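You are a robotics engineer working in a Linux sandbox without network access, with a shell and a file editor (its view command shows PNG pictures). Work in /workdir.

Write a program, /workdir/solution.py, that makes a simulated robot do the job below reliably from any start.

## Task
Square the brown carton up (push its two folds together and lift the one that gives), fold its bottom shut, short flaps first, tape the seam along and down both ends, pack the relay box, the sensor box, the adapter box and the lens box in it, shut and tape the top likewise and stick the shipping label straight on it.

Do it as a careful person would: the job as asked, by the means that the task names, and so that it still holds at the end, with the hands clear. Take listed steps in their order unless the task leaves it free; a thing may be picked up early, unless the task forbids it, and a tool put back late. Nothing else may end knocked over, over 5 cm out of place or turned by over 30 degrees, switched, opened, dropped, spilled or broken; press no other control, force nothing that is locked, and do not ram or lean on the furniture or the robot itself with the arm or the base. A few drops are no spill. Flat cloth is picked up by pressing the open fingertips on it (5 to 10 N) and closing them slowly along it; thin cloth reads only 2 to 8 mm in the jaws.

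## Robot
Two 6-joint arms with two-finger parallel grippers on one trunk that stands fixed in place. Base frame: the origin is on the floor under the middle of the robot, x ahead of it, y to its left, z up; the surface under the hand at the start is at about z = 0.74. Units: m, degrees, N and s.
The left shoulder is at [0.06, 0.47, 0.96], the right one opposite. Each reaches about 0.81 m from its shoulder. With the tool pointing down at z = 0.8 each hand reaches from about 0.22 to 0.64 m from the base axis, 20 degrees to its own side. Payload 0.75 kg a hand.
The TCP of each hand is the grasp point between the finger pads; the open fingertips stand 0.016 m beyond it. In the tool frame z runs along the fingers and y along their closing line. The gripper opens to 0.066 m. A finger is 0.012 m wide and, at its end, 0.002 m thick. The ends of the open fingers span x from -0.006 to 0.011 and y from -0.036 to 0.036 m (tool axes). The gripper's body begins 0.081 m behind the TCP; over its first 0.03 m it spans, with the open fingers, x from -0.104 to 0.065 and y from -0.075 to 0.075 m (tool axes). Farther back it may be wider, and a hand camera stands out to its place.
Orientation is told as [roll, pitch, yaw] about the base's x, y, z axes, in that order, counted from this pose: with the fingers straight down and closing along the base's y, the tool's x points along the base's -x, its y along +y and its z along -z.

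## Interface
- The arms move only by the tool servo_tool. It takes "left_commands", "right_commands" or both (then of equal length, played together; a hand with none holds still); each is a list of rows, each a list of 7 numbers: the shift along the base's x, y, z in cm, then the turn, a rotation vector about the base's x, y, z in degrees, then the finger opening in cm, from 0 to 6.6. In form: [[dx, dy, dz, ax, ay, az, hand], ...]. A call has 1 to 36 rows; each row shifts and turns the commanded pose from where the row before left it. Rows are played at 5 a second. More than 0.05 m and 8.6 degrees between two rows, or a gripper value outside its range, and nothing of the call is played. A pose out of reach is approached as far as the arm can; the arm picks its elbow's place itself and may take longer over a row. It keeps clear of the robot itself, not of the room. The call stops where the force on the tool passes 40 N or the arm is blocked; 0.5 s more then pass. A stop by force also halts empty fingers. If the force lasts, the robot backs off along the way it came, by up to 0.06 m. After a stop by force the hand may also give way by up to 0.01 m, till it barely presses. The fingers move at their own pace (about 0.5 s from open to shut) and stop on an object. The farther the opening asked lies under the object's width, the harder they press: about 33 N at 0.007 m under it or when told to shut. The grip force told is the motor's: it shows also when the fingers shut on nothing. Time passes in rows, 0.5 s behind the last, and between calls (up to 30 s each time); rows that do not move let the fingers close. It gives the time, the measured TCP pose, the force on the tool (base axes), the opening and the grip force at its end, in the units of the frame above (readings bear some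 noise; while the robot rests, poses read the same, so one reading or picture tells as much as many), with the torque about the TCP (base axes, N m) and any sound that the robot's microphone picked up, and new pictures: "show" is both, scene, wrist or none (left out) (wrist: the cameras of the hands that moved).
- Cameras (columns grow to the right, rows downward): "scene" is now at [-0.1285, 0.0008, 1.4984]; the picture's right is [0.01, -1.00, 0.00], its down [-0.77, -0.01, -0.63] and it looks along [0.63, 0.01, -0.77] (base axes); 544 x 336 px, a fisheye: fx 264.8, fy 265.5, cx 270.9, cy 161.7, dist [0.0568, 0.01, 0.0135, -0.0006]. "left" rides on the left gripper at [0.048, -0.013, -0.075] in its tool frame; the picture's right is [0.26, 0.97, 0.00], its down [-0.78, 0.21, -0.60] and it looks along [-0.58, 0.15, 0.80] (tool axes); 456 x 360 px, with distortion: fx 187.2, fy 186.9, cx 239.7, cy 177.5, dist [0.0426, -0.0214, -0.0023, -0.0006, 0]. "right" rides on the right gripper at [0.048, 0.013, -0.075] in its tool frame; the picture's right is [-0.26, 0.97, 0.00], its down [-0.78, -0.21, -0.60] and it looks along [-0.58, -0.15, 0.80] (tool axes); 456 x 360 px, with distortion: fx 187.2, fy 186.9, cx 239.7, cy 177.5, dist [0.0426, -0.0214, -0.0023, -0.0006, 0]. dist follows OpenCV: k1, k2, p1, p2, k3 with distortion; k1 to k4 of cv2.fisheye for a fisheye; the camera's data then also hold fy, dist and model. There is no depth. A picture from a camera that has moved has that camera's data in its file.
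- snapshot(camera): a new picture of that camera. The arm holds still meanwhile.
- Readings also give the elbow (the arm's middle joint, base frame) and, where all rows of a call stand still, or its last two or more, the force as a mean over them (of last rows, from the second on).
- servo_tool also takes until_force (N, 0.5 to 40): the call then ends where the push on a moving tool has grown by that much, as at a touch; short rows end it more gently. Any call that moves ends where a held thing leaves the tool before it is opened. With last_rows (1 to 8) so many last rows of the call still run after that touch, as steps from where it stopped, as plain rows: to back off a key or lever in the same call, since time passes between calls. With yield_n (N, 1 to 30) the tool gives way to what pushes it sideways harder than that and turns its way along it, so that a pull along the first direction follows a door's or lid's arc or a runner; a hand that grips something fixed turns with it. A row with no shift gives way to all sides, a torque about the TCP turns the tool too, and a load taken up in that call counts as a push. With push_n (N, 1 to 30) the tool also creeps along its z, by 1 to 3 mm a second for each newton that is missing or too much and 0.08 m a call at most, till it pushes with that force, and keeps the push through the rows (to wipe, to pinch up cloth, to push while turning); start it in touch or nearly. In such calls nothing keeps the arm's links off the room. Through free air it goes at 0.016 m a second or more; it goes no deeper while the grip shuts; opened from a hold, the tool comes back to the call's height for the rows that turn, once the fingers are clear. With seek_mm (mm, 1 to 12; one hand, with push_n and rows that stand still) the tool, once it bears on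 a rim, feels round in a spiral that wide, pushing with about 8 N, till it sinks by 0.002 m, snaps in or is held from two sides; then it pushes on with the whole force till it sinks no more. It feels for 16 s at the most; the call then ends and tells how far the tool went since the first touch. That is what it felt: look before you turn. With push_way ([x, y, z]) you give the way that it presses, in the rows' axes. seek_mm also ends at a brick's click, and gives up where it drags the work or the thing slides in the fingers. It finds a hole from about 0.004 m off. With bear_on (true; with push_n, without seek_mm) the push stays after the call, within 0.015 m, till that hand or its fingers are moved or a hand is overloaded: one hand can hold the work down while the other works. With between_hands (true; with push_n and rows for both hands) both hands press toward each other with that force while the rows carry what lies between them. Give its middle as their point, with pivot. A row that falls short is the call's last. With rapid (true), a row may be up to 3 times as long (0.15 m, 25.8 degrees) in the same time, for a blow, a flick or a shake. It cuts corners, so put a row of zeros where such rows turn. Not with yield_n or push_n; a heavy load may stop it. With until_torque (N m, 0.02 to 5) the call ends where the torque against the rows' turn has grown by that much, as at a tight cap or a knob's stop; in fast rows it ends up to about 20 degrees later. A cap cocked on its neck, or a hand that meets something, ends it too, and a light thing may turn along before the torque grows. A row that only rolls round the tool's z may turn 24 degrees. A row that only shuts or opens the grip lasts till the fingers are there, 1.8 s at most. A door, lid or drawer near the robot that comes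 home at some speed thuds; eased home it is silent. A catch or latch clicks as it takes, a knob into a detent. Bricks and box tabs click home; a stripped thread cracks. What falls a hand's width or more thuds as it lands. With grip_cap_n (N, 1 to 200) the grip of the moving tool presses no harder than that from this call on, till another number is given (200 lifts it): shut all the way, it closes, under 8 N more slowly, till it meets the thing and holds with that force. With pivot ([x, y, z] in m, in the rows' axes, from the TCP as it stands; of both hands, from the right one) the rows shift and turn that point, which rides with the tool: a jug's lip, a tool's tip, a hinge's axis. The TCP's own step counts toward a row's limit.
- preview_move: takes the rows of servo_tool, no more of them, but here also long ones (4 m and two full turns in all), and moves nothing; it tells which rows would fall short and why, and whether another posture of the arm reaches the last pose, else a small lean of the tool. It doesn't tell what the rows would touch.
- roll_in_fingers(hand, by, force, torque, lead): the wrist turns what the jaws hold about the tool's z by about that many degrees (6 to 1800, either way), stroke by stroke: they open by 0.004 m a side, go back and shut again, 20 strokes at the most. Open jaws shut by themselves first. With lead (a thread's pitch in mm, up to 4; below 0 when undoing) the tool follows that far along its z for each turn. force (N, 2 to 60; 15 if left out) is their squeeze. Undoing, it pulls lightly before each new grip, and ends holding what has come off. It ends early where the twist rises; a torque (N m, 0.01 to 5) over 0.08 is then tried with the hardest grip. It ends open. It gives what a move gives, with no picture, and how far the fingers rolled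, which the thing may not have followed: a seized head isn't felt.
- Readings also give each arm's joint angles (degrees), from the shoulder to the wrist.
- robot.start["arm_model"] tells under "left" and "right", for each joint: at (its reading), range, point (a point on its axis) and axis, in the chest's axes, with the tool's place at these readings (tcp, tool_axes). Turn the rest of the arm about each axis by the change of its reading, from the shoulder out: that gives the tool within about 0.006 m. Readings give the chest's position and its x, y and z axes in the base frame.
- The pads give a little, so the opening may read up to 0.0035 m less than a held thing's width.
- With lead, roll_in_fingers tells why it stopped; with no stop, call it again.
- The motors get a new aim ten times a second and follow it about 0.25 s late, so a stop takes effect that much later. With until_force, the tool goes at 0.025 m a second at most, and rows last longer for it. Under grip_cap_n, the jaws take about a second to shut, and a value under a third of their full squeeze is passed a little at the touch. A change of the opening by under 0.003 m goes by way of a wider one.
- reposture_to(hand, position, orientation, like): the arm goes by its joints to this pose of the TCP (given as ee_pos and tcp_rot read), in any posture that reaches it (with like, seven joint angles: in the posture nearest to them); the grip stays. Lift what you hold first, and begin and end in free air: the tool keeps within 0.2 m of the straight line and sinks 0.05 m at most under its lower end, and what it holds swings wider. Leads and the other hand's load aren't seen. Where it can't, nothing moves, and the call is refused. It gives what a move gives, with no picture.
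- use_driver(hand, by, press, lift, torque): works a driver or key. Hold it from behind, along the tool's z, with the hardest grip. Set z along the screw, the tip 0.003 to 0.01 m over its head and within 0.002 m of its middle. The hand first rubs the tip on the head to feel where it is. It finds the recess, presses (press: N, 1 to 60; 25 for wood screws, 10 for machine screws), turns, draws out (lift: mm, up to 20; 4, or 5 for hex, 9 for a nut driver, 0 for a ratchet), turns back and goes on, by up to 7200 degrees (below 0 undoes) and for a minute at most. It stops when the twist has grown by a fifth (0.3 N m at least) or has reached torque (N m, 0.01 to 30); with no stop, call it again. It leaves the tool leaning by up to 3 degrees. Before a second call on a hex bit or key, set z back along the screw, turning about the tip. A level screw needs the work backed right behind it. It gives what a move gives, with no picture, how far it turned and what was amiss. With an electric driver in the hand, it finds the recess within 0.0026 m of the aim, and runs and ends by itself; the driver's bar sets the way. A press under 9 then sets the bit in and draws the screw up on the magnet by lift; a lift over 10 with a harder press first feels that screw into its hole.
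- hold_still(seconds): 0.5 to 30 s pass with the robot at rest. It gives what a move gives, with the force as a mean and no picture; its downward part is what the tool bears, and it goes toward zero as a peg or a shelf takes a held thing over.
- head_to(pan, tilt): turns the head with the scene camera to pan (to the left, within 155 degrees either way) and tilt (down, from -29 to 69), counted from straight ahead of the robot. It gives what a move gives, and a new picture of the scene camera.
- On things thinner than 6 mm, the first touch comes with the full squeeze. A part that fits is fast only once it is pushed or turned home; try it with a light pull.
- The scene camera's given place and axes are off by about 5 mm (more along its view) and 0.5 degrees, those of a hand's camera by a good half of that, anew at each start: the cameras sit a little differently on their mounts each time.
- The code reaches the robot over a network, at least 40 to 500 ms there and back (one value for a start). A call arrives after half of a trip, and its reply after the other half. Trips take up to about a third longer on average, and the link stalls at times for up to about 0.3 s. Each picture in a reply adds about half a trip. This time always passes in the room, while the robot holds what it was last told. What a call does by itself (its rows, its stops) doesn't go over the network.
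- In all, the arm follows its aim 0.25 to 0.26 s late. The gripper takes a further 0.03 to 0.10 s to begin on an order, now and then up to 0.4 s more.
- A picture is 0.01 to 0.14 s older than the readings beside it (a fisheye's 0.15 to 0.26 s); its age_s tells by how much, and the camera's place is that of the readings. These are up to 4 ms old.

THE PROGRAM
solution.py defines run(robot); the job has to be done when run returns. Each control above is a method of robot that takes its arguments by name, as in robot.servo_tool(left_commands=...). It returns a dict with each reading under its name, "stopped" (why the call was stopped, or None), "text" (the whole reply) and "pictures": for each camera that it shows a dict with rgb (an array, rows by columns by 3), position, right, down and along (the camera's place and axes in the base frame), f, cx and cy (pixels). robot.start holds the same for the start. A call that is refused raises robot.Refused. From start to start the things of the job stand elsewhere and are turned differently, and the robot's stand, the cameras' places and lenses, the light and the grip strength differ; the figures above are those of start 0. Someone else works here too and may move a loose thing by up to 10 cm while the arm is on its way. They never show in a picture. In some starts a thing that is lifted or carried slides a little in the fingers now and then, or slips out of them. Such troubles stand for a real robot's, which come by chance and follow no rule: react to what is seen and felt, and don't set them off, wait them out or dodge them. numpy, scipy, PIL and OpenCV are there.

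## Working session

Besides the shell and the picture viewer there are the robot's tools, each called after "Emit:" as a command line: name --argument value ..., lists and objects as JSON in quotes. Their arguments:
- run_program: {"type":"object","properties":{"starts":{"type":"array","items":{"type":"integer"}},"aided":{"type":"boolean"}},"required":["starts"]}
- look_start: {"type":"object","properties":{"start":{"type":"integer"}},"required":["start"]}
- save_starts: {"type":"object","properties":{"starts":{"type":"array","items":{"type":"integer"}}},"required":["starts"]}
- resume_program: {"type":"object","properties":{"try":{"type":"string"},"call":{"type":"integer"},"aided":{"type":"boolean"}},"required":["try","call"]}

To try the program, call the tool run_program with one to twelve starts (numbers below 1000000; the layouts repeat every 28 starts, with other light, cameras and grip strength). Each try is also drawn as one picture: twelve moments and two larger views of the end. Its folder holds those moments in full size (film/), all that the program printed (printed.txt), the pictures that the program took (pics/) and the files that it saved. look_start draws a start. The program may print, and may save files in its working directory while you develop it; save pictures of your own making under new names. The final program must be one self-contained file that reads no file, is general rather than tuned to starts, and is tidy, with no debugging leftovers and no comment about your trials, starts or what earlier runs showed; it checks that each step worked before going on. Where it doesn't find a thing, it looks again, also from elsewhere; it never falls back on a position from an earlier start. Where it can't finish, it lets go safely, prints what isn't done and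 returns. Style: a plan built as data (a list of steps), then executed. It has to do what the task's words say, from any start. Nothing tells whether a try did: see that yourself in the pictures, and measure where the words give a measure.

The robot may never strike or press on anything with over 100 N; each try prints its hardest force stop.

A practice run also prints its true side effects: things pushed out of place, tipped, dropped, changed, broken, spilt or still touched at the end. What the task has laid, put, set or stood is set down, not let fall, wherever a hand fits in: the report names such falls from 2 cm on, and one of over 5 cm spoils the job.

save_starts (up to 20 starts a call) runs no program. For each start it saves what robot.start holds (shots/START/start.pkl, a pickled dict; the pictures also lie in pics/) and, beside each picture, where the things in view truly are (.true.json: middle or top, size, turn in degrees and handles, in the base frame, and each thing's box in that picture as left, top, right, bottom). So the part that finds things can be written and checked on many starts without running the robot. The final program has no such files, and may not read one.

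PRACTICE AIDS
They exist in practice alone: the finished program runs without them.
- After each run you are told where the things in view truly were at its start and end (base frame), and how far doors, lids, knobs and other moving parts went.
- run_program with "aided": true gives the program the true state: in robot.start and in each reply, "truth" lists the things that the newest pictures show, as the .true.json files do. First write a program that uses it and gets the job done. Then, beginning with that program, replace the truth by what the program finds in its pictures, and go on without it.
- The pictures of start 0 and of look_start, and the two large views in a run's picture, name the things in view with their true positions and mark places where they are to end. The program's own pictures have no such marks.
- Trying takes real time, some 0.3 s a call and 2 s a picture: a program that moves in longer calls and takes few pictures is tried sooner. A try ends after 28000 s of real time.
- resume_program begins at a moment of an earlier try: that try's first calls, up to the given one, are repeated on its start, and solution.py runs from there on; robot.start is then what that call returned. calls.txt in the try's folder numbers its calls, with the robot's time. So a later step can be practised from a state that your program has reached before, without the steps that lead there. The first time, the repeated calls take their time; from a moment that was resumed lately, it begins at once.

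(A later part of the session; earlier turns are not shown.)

View /workdir/view/a.png

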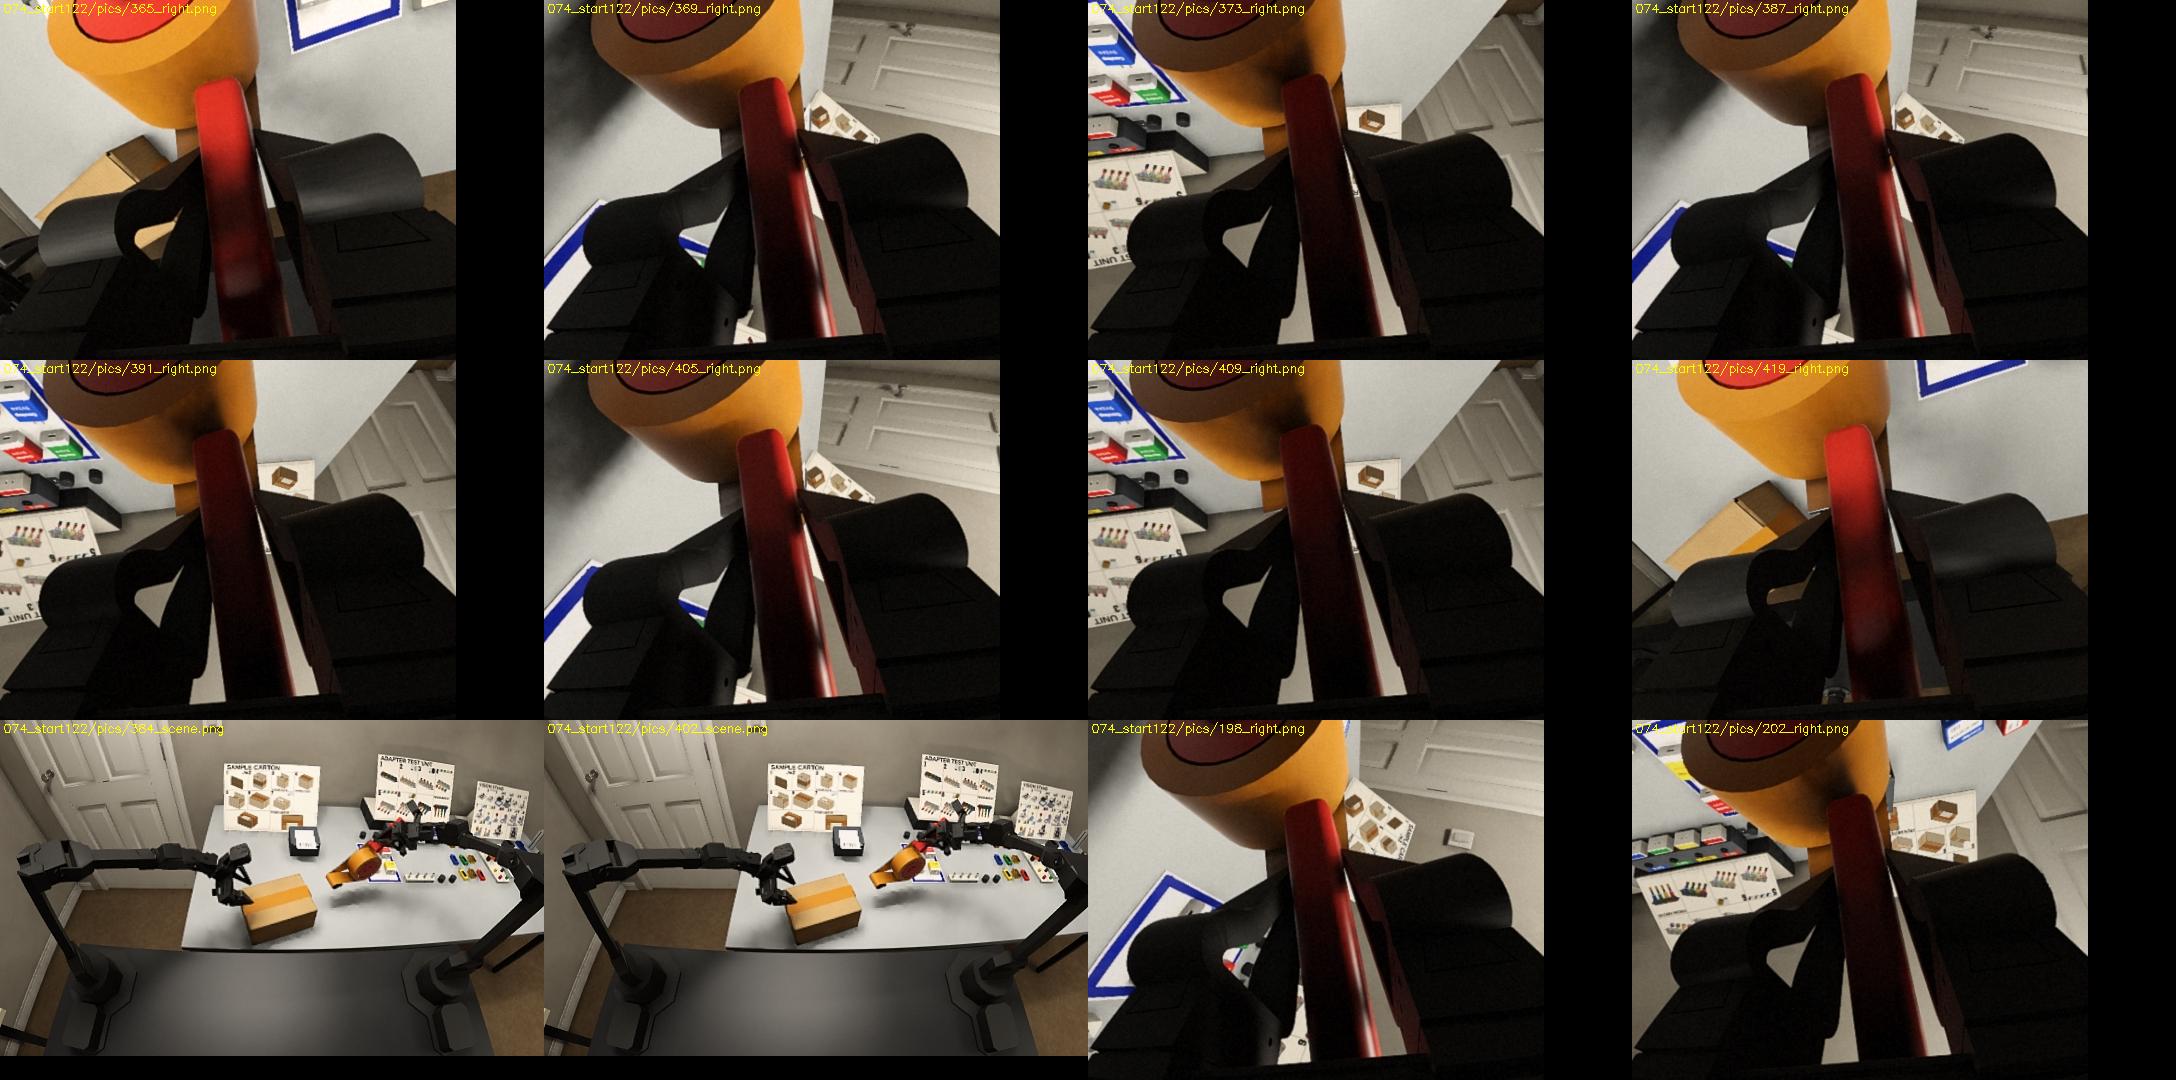

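```bash
cd /workdir; cat dev/make.sh; ls dev dev/st
```

```text
cd /workdir
if [ "$1" = final ]; then cat src/*.py | grep -v '#D$' > solution.py; else cat src/*.py dev/harness.py "$@" > solution.py; fi
python3 -m py_compile solution.py
dev:
b.sh
c1.py
cal1.pkl
cal1.py
cal2.py
calls.py
cam.py
core.py
dry.py
e1.py
e2.py
e3.py
e4.py
e5.py
e6.py
e7.py
e8.py
ed.py
fing.py
g1.py
g2.py
gun_exp.py
h.py
harness.py
hook_off.py
id1.py
id2.py
k1.py
k10.py
k2.py
k3.py
k4.py
k5.py
k9.py
l.sh
lay.py
lib.py
lib0.py
m.py
m2.py
make.sh
mont.py
off.py
p1.py
p2.py
p3.py
p4.py
p4_old.py
p5.py
p5_old.py
p6.py
p7.py
q1.py
r1.py
replay.py
restore.py
resume.py
room.py
s.sh
sol047.py
solution074.py
src049
src050
src051
src054
src059
src071
src073
st
state.py
t1.py
t10.py
t11.py
t12.py
t13.py
t2.py
t3.py
t4.py
t5.py
t6.py
t7.py
t8.py
t9.py
t_open.py
v1
vis.py
x.py
z.py

dev/st:
051_start30_434.py
051_start35_268.py
054_start72_108.py
054_start72_109.py
060_start72_71.py
064_start68_393.py
```

```bash
cd /workdir; grep -l "skipped" runs/0[4-7]*/log.txt runs/0[4-7]*/printed.txt; grep -l "not cut\|NOT CUT" runs/0[5-7]*/log.txt runs/0[5-7]*/printed.txt;  for f in $(grep -l "skipped" runs/0[4-7]*/log.txt); do echo == $f; grep -B22 "skipped" $f | cut -c1-210 | head -60; done; cat dev/harness.py
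```

```text
runs/049_start2/log.txt
runs/051_start11/log.txt
runs/051_start42/log.txt
runs/054_start64/log.txt
runs/072_start110/log.txt
runs/059_start95/printed.txt
runs/074_start122/printed.txt
runs/050_start13/log.txt
runs/051_start11/log.txt
runs/051_start31/log.txt
runs/051_start42/log.txt
runs/054_start64/log.txt
runs/074_start122/printed.txt
== runs/049_start2/log.txt
#339 route right 0 -15 0.012 [0.058 0.044]
#341   see carton (364.5 -18.0 740.0 y18.1) q0.95 n136 err [-2. -6.] -1 bt:90 bw:88 ft:90 lb:90 lt:90 lw:92 rb:90 rt:90 rw:92
#347   see carton (364.8 -10.6 740.0 y101.0) q0.89 n149 err [-0. -2.] -1 bt:90 bw:88 ft:90 lt:90 rt:90
#347 == turn it another quarter t=747 19:13:09
#348   see carton (364.9 -10.5 740.0 y101.0) q0.90 n152 err [-0. -1.] -1 bt:90 bw:88 ft:90 lt:90 rt:90
#351   see carton (365.1 -11.5 740.0 y100.5) q0.78 n127 err [ 0. -3.] -2 bt:90 bw:88 ft:90 lb:90 lt:90 lw:92 rb:90 rt:90 rw:92
#357   see carton (369.1 -48.7 740.0 y17.9) q0.97 n140 err [-4.  0.] -0 bt:90 bw:88 lt:90 lw:92 rt:90 rw:92
#357 == tape the top seam from the other end t=771 19:13:43
#358   see tape gun (558.6 -344.1 769.0 y2.7) q0.93 n92 err [-4. -3.] -0
#360   see tape gun (558.7 -344.1 769.0 y2.8) q0.89 n76 err [-4. -4.] -0
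#361   light gap 0.0219 19.7
#364   held [-179.   32.  -16.] g49 tw-0.2 q0.66 gap21.7 [-6. -4. -3.]
#365 route right 8 0 0.036 [0.069 0.058]
#367   see carton (368.9 -48.4 740.0 y17.9) q0.96 n126 err [-4.  1.] -0 bb:90 bt:90 bw:88 ft:90 lb:90 lt:90 lw:92 rt:90
#370   held [-180.   33.  -19.] g49 tw0.0 q0.69 gap21.7 [-6. -3.  1.]
#371    wall [  -2. -125.  -47.] 
#372    press [  -1. -124.  -50.] heard: rip
#373   ! ['heard: snap, rip, rip, rip']
#374   held [-186.   34.  -18.] g49 tw-0.9 q0.64 gap21.7 [-5. -2. -1.]
#375   ! ['heard: rip, rip']
#375    middle [-0. -3. 10.] heard: rip, rip
#380   ! ['heard: snap']
#381 TROUBLE the tape has skipped a piece
#381   SAID Trouble: the tape has skipped a piece.
== runs/051_start11/log.txt
#333 route right 0 -15 0.01 [0.065 0.044]
#335   see carton (347.1 -18.6 740.0 y17.5) q0.91 n131 err [ 3. -5.] -1 bt:90 bw:88 ft:90 lb:90 lt:90 lw:92 rb:90 rt:90 rw:92
#339   trim left [ 0.4 -3.7 -0.3]
#341   see carton (360.6 -10.4 740.0 y101.5) q0.89 n149 err [ 5. -0.] -1 bb:90 bt:90 bw:88 ft:90 lt:90 rt:90
#341 == turn it another quarter t=792 20:38:16
#342   see carton (360.8 -10.3 740.0 y101.4) q0.89 n146 err [ 5. -0.] -1 bb:90 bt:90 bw:88 ft:90 lt:90 rt:90
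#345   see carton (360.6 -11.6 740.0 y100.5) q0.80 n124 err [ 5. -2.] -2 bt:90 bw:88 ft:90 lb:90 lt:90 lw:92 rb:90 rt:90 rw:92
#351   see carton (364.8 -48.7 740.0 y16.5) q0.97 n138 err [1. 0.] -0 bt:90 bw:88 lt:90 lw:92 rt:90 rw:92
#351 == tape the top seam from the other end t=817 20:38:44
#352   see tape gun (662.6 -330.3 769.0 y4.4) q0.92 n94 err [-0. -5.] -1
#354   see tape gun (663.4 -329.8 769.0 y4.6) q0.89 n81 err [ 0. -5.] -0
#355   light gap 0.0218 12.8
#358   held [-181.   32.  -11.] g51 tw-0.1 q0.73 gap21.7 [-4. -4. -4.]
#361   see carton (364.8 -48.6 740.0 y16.5) q0.91 n118 err [1. 0.] -0 bb:90 bt:90 bw:88 ft:90 lb:90 lt:90 lw:92 rt:90
#364   held [-180.   33.  -12.] g52 tw-0.0 q0.68 gap21.7 [-1. -1. -0.]
#365    wall [  -5. -119.  -41.] 
#366    press [  -5. -118.  -41.] heard: rip
#367   ! ['heard: rip, rip']
#368   held [-181.   33.  -12.] g51 tw-1.2 q0.71 gap21.8 [ 1. -1. -2.]
#369   ! ['heard: snap, rip']
#369    middle [-3. -1. 10.] heard: snap, rip
#374   ! ['heard: snap']
#375 TROUBLE the tape has skipped a piece
#375   SAID Trouble: the tape has skipped a piece.
== runs/051_start42/log.txt
#81   see carton (363.2 -49.5 740.0 y10.3) q0.90 n177 err [ 4. -2.] -1 bb:0 bw:90 fb:0 lb:0 lt:0 lw:90 rb:-0 rt:-0 rw:90
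#84 == fold the long bottom flaps t=200 20:23:46
#84 route left 8 -15 0.011 [0.043 0.059]
#85   trim left [-0.8 -0.2 -4.5]
#87   see carton (364.1 -50.5 740.0 y9.9) q0.93 n176 err [ 5. -2.] -0 bb:0 bt:-0 bw:90 fb:0 lb:82 lt:-0 lw:90 rb:78 rw:90
#95   steady [0.0018 0.3422]
#98   see carton (363.6 -41.8 740.0 y15.1) q0.99 n144 err [6. 0.] 0 bb:90 bt:-1 bw:88 fb:90 ft:3 lb:90 lt:-0 lw:92 rb:90
#98 == tape the bottom seam from one end t=240 20:24:54
#99   see tape gun (615.0 -358.2 769.0 y3.0) q0.92 n88 
#100   trim right [ 3.6 -1.7  1.7]
#101   see tape gun (615.2 -357.0 769.0 y3.4) q0.90 n74 err [ 5. -6.] -1
#102   light gap 0.0223 13.1
#105   held [-177.   32.  -10.] g52 tw-0.1 q0.70 gap21.7 [ 4. -5. -5.]
#107   see carton (363.7 -42.0 740.0 y15.2) q0.99 n143 err [6. 0.] 0 bb:90 bt:-1 bw:88 fb:90 lb:90 lt:-0 lw:92 rb:90
#109   held [-176.   33.  -11.] g53 tw0.6 q0.69 gap21.7 [ 3. -3. -1.]
#110    wall [  -3. -123.  -44.] 
#111    press [  -2. -122.  -43.] heard: rip
#113   held [-181.   32.  -11.] g53 tw-1.5 q0.72 gap21.7 [ 5. -3. -1.]
#114   ! ['heard: rip, snap, rip']
#114    middle [-2. -2. 10.] heard: rip, snap, rip
#119 NOT CUT
#123   ! ['heard: snap']
#124 TROUBLE the tape has skipped a piece
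#124   SAID Trouble: the tape has skipped a piece.
== runs/054_start64/log.txt
#383   see carton (369.8 -7.5 740.0 y101.7) q0.88 n140 err [4. 1.] -0 bb:90 bt:90 bw:88 ft:90 lt:90 rt:90
#383 == turn it another quarter t=826 21:44:11
#384   see carton (369.7 -7.5 740.0 y101.7) q0.87 n137 err [4. 1.] -0 bb:90 bt:90 bw:88 ft:90 lt:90 rt:90
#387   see carton (369.3 -8.8 740.0 y100.7) q0.75 n113 err [3. 0.] -1 bt:90 bw:88 ft:90 lb:90 lt:90 lw:92 rb:90 rt:90 rw:92
#393   see carton (382.9 -42.9 740.0 y19.0) q0.97 n137 err [-0.  3.] 0 bt:90 bw:88 ft:90 lt:90 lw:92 rt:90 rw:92
#393 == tape the top seam from the other end t=852 21:44:59
#394   see tape gun (599.6 -348.6 769.0 y5.4) q0.92 n87 err [ 2. -2.] -1
#395   trim right [-4.7 -0.8 -0.3]
#396   see tape gun (599.7 -347.9 769.0 y5.6) q0.89 n71 err [ 2. -1.] -0
#397   light gap 0.0218 19.2
#400   held [-177.   32.   -9.] g53 tw-0.2 q0.66 gap21.8 [ 0. -1. -3.]
#401 route right 8 0 0.036 [0.101 0.058]
#403   see carton (382.7 -42.9 740.0 y19.0) q0.94 n119 err [-0.  3.] 0 bb:90 bt:90 bw:88 ft:90 lb:90 lt:90 lw:92 rt:90
#406   held [-176.   33.  -10.] g53 tw0.2 q0.71 gap21.8 [ 1.  0. -0.]
#407    wall [  -0. -121.  -44.] heard: rip
#408    press [   0. -121.  -44.] 
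#409   ! ['heard: rip, rip']
#410   held [-177.   34.  -10.] g53 tw-1.6 q0.72 gap21.8 [ 1.  1. -1.]
#411   ! ['heard: snap, rip']
#411    middle [-1. -1. 11.] heard: snap, rip
#416 NOT CUT
#420   ! ['heard: snap']
#421 TROUBLE the tape has skipped a piece
#421   SAID Trouble: the tape has skipped a piece.
== runs/072_start110/log.txt
#358   see carton (363.1 -11.1 740.0 y99.8) q0.89 n136  
#358 == turn it another quarter t=780 03:13:19
#359   see carton (362.8 -11.0 740.0 y99.8) q0.90 n137  
#361   trim right [ 2.  -4.6 -1.3]
#362   see carton (364.0 -12.1 740.0 y99.3) q0.81 n118  
#368   see carton (372.9 -44.5 740.0 y17.1) q0.98 n141  
#368 == tape the top seam from the other end t=804 03:13:51
#369   see tape gun (609.6 -352.1 769.0 y6.2) q0.91 n88 
#371   see tape gun (609.4 -351.7 769.0 y6.4) q0.87 n73 
#372   light gap 0.0218 16.2
#373   eased 0.0218 11.9
#376   held [-183.   33.  -12.] g51 tw-0.4 q0.68 gap21.6 None
#377 route right 8 0 0.036 [0.07  0.058]
#379   see carton (372.9 -44.6 740.0 y17.4) q0.96 n122  
#382   held [-182.   34.  -13.] g52 tw0.1 q0.73 gap21.6 None
#383    wall [  -4. -121.  -41.] 
#384    press [  -5. -119.  -46.] heard: rip
#385   ! ['heard: snap, rip, snap, rip, rip']
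#386   held [-182.   34.  -13.] g52 tw-1.5 q0.71 gap21.8 None
#387   ! ['heard: rip, rip']
#387    middle [-3. -2. 11.] heard: rip, rip
#392   ! ['heard: snap']
#393 TROUBLE the tape has skipped a piece
#393   SAID Trouble: the tape has skipped a piece.

import json,pickle,time
np.set_printoptions(precision=4,suppress=True,linewidth=220)
_log=[];_said=set();REC=[]
def note(*a,once=0):
    n=REC[0].n if REC else 0
    if once:
        if (a[:2],n) in _said: return
        _said.add((a[:2],n))
    if not _log: _log.append(open('log.txt','w'))
    print(f'#{n}',*a,file=_log[0],flush=True)
def show(T): return '(%.1f %.1f %.1f y%.1f)'%(*(T[:3,3]*1000),yaw_of(T))
STD=('stops so far','taken','clock','left_','right_','chest','head pan','left joints','right joints','truth')
class Rec:
    def __init__(s,robot):
        s._r=robot;s.Refused=robot.Refused;s._f=open('rec.pkl','wb');s.start=robot.start;s.n=0;s.truth={};s.clock=0;REC.append(s)
        pickle.dump(dict(s.start),s._f)
    def __getattr__(s,name):
        def call(**kw):
            r=dict(getattr(s._r,name)(**kw));s.n+=1;s.clock=r.get('clock',s.clock)
            if name=='snapshot': s.truth={t['name'].replace('brown carton','c').strip():t for t in r.get('truth',[])}
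            x=[l[:150] for l in r['text'].split('\n') if l and not l.startswith(STD) and l!='heard: rip']
            if x: note('  !',x)
            pickle.dump((name,kw,r),s._f);s._f.flush();return r
        return call
def truth(n,k): return REC[0].truth.get(n,{}).get(k) if REC else None
def begin(words): note('==',words,'t=%.0f'%REC[0].clock,time.strftime('%X'))
def flaps_now(): return ' '.join(f"{''.join(w[0] for w in n.split()[1:3])}:{t['now']:.0f}" for n,t in sorted(REC[0].truth.items()) if 'now' in t and n.startswith('c '))
def seen(thing,fit):
    T=REC[0].truth;e=''
    if thing.name=='carton':
        t=T.get('c inside')
        if t and thing.stance is not None: e='err '+str(np.round((fit.T[:2,3]-t['top'][:2]-(thing.stance is ON_SIDE)*.045*fit.T[:2,0])*1000))+' %.0f'%wrap(yaw_of(fit.T)-t['yaw'],90)
        e+=' '+flaps_now()
    else:
        t=T.get({'tape gun':'red tape gun','label':'shipping label'}.get(thing.name,thing.name))
        if t: e='err '+str(np.round((at(fit.T,[-.1415,.0495,0] if thing.name=='tape gun' else [0,0,0])[:2]-t['centre'][:2])*1000))+' %.0f'%wrap(yaw_of(fit.T)-t['yaw'],90)
    note('  see',thing.name,show(fit.T),'q%.2f n%d'%(fit.quality,fit.count),e)
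def held(job,fit):
    K=inv(fit.T)@job.right.now;t=REC[0].truth.get('red tape gun')
    note('  held',(K[:3,3]*1000).round(),'g%.0f tw%.1f'%(np.degrees(np.arctan2(K[0,2],K[0,0])),np.degrees(np.arcsin(K[0,1]))),'q%.2f'%fit.quality,'gap%.1f'%(job.right.gap*1000),t and ((at(fit.T,[-.1415,.0495,0])-t['centre'])*1000).round())
def probe(job,tag):
    e=at(inv(job.carton.top)@job.right.now,job.right.contact);note('  ',tag,(e*1000).round(),job.sounds)
def grips(job,T): note('  grips',*[str((at(inv(T)@a.now,[-.0085,0,0])*1000).round(1))+'F%.0f'%np.linalg.norm(job.readings[h+'_wrist_force']) for h,a in job.arms.items()])
def tape_seen(job):
    v=job.look('scene');ys=np.arange(-.099,.1,.011)
    note('  tape',''.join(str(min(9,int(10*v.share('tape',at(job.carton.top,[(x,y,0) for x in(-.012,0,.012)]))))) for y in ys),'beside %.1f'%v.share('tape',at(job.carton.top,[(x,y,0) for x in(-.05,.05) for y in ys])))
def flaps_seen(job):
    v=job.look('left');note('  flaps',[[round(v.share('card',at(job.carton.hinges,[on_flap(s*WIDTH/2*X,a,r,0)+y*Y for r in(.055,.068) for y in(-.09,-.06,-.03)])),1) for a in(-30,0,25,45)] for s in(-1,1)])
def ends_seen(job):
    for h,s in SIDE.items():
        tg=at(job.carton.top,[0,s*HALF_LENGTH,-.04]);eye=at(job.carton.top,[-.02,s*(HALF_LENGTH+.15),.09])
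        job.travel(h,eye_pose(h,eye,tg,0),grip=OPEN);v=job.look(h)
        note('  end',h,''.join(str(min(9,int(10*v.share('tape',at(job.carton.top,[(x,s*HALF_LENGTH,z) for x in(-.012,0,.012)]))))) for z in np.arange(-.006,-.1,-.006)))
    job.park(*HANDS)
def in_hand(job,name):
    job.look('left');t=REC[0].truth.get(name+' box')
    if t: note('  in hand',(at(inv(job.left.now),t['centre'])*1000).round(),'gap%.1f'%(job.left.gap*1000))
def packed(job,name):
    job.look('left');note('  packed',*[(n[0],(at(inv(job.carton.T),t['centre'])*1000).round().tolist(),round(wrap(t['yaw']-yaw_of(job.carton.T),90))) for n,t in REC[0].truth.items() if n.endswith('box') and n[:-4]==name])
import builtins
def print(*a,**k):
    if 'file' in k: builtins.print(*a,**k)
    elif str(a[0]).startswith(('Failed','The carton is packed')): builtins.print(*a)
    elif not str(a[0]).startswith('Step'): note('  SAID',*a)
_run=run
def run(robot): _run(Rec(robot));note('END t=%.0f'%REC[0].clock,time.strftime('%X'))
```

```bash
cd /workdir; cat > /tmp/end.py <<'E'
import sys,glob,cv2,numpy as np,re
run=sys.argv[1]
rows=[]
for d in sorted(glob.glob(f'/workdir/runs/{run}_start*'),key=lambda d:int(d.split('start')[-1])):
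    f=sorted(glob.glob(d+'/pics/*_scene.png'))[-1]
    im=cv2.imread(f)[135:275,170:350];im=cv2.resize(im,None,fx=2.6,fy=2.6,interpolation=cv2.INTER_CUBIC)
    cv2.putText(im,d.split('start')[-1],(5,25),0,.9,(0,0,255),2);rows.append(im)
rows+=[rows[0]*0]*(-len(rows)%4)
cv2.imwrite('/workdir/view/b.png',np.vstack([np.hstack(rows[i:i+4]) for i in range(0,len(rows),4)]))
E
python3 /tmp/end.py 074
```

```text
(no output)
```

View /workdir/view/b.png

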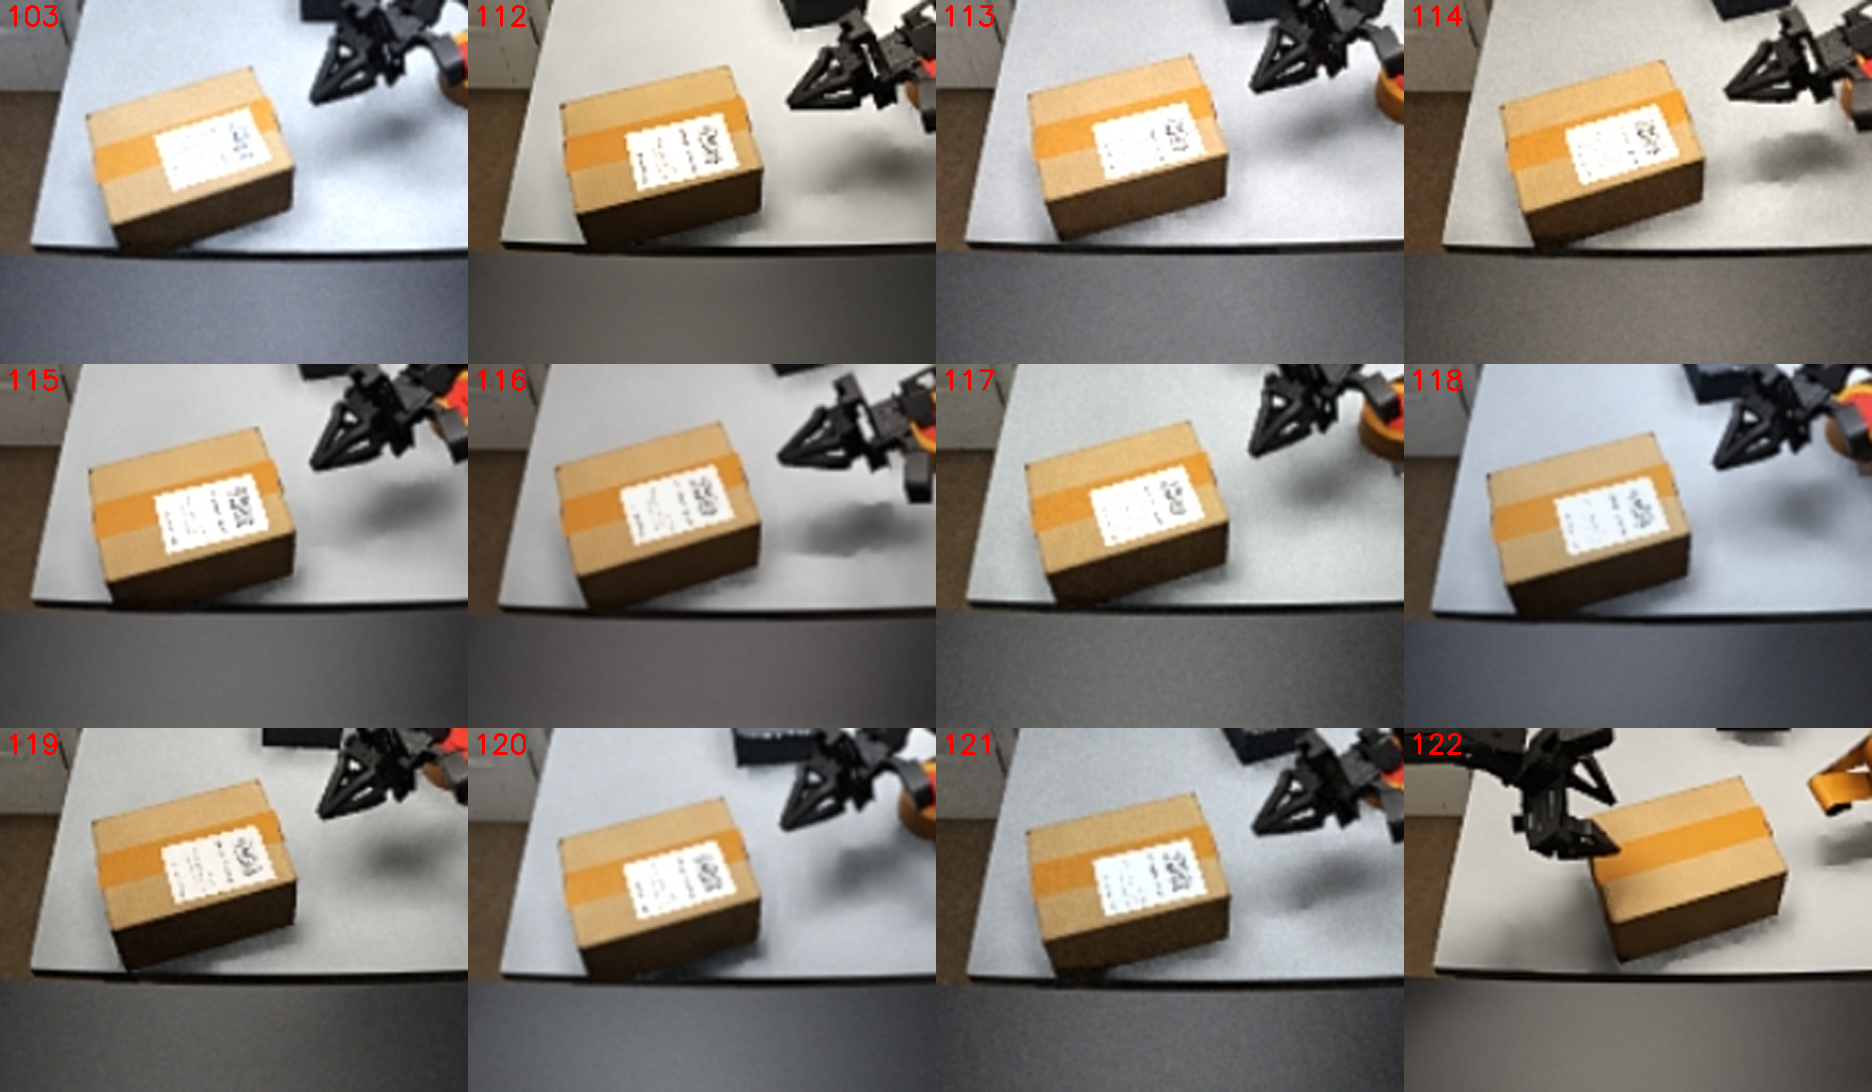

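```bash
cd /workdir; cat > /tmp/z.py <<'E'
import cv2,numpy as np
d='/workdir/runs/074_start122/pics/'
r1=[cv2.resize(cv2.imread(d+f'{k}_scene.png')[135:245,225:365],(560,440),interpolation=cv2.INTER_CUBIC) for k in (223,384,402)]
r2=[cv2.resize((255*(cv2.imread(d+f'{k}_right.png')/255.)**.7).astype(np.uint8),(560,440),interpolation=cv2.INTER_CUBIC) for k in (165,249)]
r2.append(cv2.resize(cv2.imread('/workdir/runs/074_start122/film.png')[640:860,706:960],(560,440),interpolation=cv2.INTER_CUBIC))
cv2.imwrite('/workdir/view/a.png',np.vstack([np.hstack(r1),np.hstack(r2)]))
E
python3 /tmp/z.py; sed -n 1,94p src/b_arms.py; grep -n "middle \[" runs/072_start*/log.txt | awk '{print $1,$3,$4,$5,$6,$7,$8,$9}' | cut -c10- | head -60
```

```text
# ---------------------------------------------------------------- the arms

class Arm:
    """Kinematics of one soft arm. All poses are those of the point between the fingertips."""

    JOINTS = [0, 1, 3, 4, 5, 6]
    PLAY = np.array([0.15, 0.15, 0.55, 0.2, 0.25, 0.18])
    PLAY_PER_LEVER = np.array([0, 2.2, 0, 0, 0, 0])
    SAG_PER_LEVER = np.array([0, 2.7, 1.5, 0, 0, 0])
    GIVE = np.array([0.4, 0.3, 0.2, 0.8, 0.5, 1.0])
    WRIST = np.array([0, 0, -0.216])
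    BALLS = np.array([[0, 0, -0.05, 0.025], [0, -0.045, -0.125, 0.035], [0, 0.045, -0.125, 0.035],
                      [-0.075, 0, -0.145, 0.038], [0.046, 0, -0.091, 0.024], [0, 0, -0.17, 0.045]])

    def __init__(self, name, start):
        model, chest = start["arm_model"][name], np.array(start["chest position"])
        self.name = name
        self.zero = np.array(model["at"])[self.JOINTS]
        self.range = np.array(model["range"])[self.JOINTS]
        self.points = np.array(model["point"])[self.JOINTS] + chest
        self.axes = unit(np.array(model["axis"])[self.JOINTS])
        self.shoulder = self.points[1]
        R = Rotation.from_matrix(np.array(model["tool_axes"]).T).as_matrix()
        self.tool = pose(np.array(model["tcp"]) + chest + R @ TIP, R)
        self.offset = np.zeros(6)
        self.carry()
        self.read(start)
        self.grip = min(OPEN, self.gap)
        self.restart()

    def carry(self, thing=None, balls=(), weight=0.0, middle=(0, 0, 0), contact=(0, 0, 0)):
        """Notes what the hand holds: its bulk, its weight, and the point with which it presses."""
        self.holds, self.load, self.weight = thing, np.reshape(balls, (-1, 4)), weight
        self.middle, self.contact = np.array(middle, float), np.array(contact, float)

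    def read(self, reply):
        name = self.name
        R = Rotation.from_euler("xyz", reply[name + "_tcp_rot"], degrees=True).as_matrix() @ DOWN
        self.reading = pose(np.array(reply[name + "_ee_pos"]) + R @ TIP, R)
        self.q = self.ik(self.reading, np.array(reply[name + "_joint angles"])[self.JOINTS], 2)[0] + self.offset
        self.now = self.fk(self.q)
        self.gap = reply[name + "_finger_gap"]

    def restart(self):
        """Goes on from where the hand is, as the robot does after a stop."""
        self.slip, self.push = np.zeros(6), np.zeros(3)
        self.command, self.goal, self.aim = self.fk(self.lead(self.q)), self.now.copy(), self.q.copy()

    def trim(self, slack):
        """Has the next move make up for what the hand, in free air, is off its goal by more than the slack."""
        off = self.now[:3, 3] - self.goal[:3, 3]
        if np.abs(off).max() > .0035: note("  trim", self.name, (off * 1000).round(1))  #D
        self.command = shifted(self.command, off - np.clip(off, -slack, slack))

    def chain(self, q):
        turns = from_rotvec(self.axes * (q - self.zero)[:, None])
        T, ways, points = np.eye(4), [], []
        for R, way, point in zip(turns, self.axes, self.points):
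            ways.append(T[:3, :3] @ way)
            points.append(at(T, point))
            T = T @ pose(point - R @ point, R)
        return T @ self.tool, np.array(ways), np.array(points)

    def fk(self, q):
        return self.chain(q)[0]

    def limits(self):
        return self.range + self.offset[:, None] + [1.5, -1.5]

    def ik(self, T, q, rounds=40, free_wrist=False):
        """Joint angles for a pose, from q on, and by how much they miss it."""
        limits = self.limits()
        if free_wrist:
            limits[3:] = -720, 720
        for _ in range(rounds):
            now, ways, points = self.chain(q)
            miss = np.r_[T[:3, 3] - now[:3, 3], 0.2 * np.radians(rotvec(T[:3, :3] @ now[:3, :3].T))]
            if np.linalg.norm(miss) < 5e-5:
                break
            J = np.vstack([np.cross(ways, now[:3, 3] - points).T, 0.2 * ways.T])
            step = np.degrees(J.T @ np.linalg.solve(J @ J.T + 5e-5 * np.eye(6), miss))
            q = np.clip(q + step * min(1.0, 20 / np.abs(step).max()), *limits.T)
        return q, np.linalg.norm(miss)

    def posture(self, T, bend=1):
        """The same without a first guess, with the wrist bent to the given side."""
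        for wrist in ([0, 60, 0], [-90, -60, 0], [90, -60, 0], [0, -60, 180]):
            q, miss = self.ik(T, np.array([35.0, 20, 100, *wrist]), 80, free_wrist=True)
            if miss < 0.001 or self.stretch(T) > 0.605:
                break
        if wrap(q[4]) * bend < 0:
            q = q * [1, 1, 1, 1, -1, 1] + [0, 0, 0, 180, 0, 180]
        return self.ik(T, np.clip(wrap(q), *self.limits().T))

start102/log.txt:69:#121 [-4. -3. 11.] heard: rip, rip 
start102/log.txt:99:#176 [-2. -2. 11.] heard: rip, rip 
start102/log.txt:185:#329 [ 1. -2. 11.] heard: rip, rip
start102/log.txt:217:#385 [-2. -2. 10.] heard: rip, rip 
start104/log.txt:63:#120 [-3. -1. 11.] heard: rip, rip 
start104/log.txt:92:#174 [-3. 1. 11.] heard: rip, rip 
start104/log.txt:173:#319 [-0. 1. 10.] heard: rip, rip 
start104/log.txt:201:#374 [-2. 0. 9.] heard: rip, rip 
start105/log.txt:68:#120 [-2. -2. 11.] heard: rip, rip 
start105/log.txt:97:#174 [-1. -1. 12.] heard: rip, rip 
start105/log.txt:193:#335 [-3. -1. 11.] heard: rip, rip 
start105/log.txt:221:#390 [-3. 2. 11.] heard: rip, rip 
start106/log.txt:66:#121 [-3. -2. 11.] heard: rip, rip 
start106/log.txt:95:#176 [-2. -2. 11.] heard: rip, rip 
start106/log.txt:177:#323 [-3. -1. 11.] heard: rip, rip 
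start106/log.txt:208:#379 [-3. -4. 11.] heard: rip, rip 
start107/log.txt:66:#116 [-4. -2. 12.] heard: rip, rip, rip
start107/log.txt:97:#171 [-4. 2. 11.] heard: rip, rip 
start107/log.txt:197:#334 [ 4. 2. 13.] heard: rip, rip,
start107/log.txt:230:#390 [ 6. 3. 14.] heard: rip, rip
start108/log.txt:65:#121 [-1. -3. 11.] heard: rip, rip 
start108/log.txt:96:#176 [-0. -3. 12.] heard: rip, rip 
start108/log.txt:180:#322 [-1. -4. 11.] heard: rip, rip 
start108/log.txt:211:#378 [-3. -5. 11.] heard: rip, rip 
start109/log.txt:64:#116 [-3. -2. 11.] heard: rip, rip 
start109/log.txt:92:#171 [-2. -2. 12.] heard: rip, rip 
start109/log.txt:170:#318 [-2. -2. 10.] heard: rip, rip 
start109/log.txt:198:#374 [-1. -1. 11.] heard: rip, rip 
start110/log.txt:65:#116 [-3. -1. 11.] heard: rip, rip 
start110/log.txt:95:#171 [-2. 1. 11.] heard: rip, rip 
start110/log.txt:187:#331 [-1. -3. 10.] heard: rip, rip 
start110/log.txt:220:#387 [-3. -2. 11.] heard: rip, rip 
start110/log.txt:231:#405 [-0. -2. 11.] heard: rip, rip 
start111/log.txt:63:#115 [-4. -2. 10.] heard: rip, rip 
start111/log.txt:93:#170 [-2. -1. 10.] heard: rip, rip 
start111/log.txt:178:#331 [-0. -2. 10.] heard: rip, rip 
start111/log.txt:208:#386 [-2. -1. 9.] heard: rip, rip 
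start96/log.txt:72:#125 [-2. -1. 11.] heard: rip, rip 
start96/log.txt:99:#179 [-1. -1. 11.] heard: rip, rip 
start96/log.txt:186:#337 [-1. -3. 10.] heard: rip, rip 
start96/log.txt:213:#392 [-2. -1. 11.] heard: rip, rip 
start97/log.txt:68:#116 [-0. -2. 11.] heard: rip, rip 
start97/log.txt:97:#171 [-2. -3. 11.] heard: rip, rip 
start97/log.txt:179:#317 [-2. -4. 12.] heard: rip, rip 
start97/log.txt:209:#373 [-1. -2. 11.] heard: rip, rip 
```

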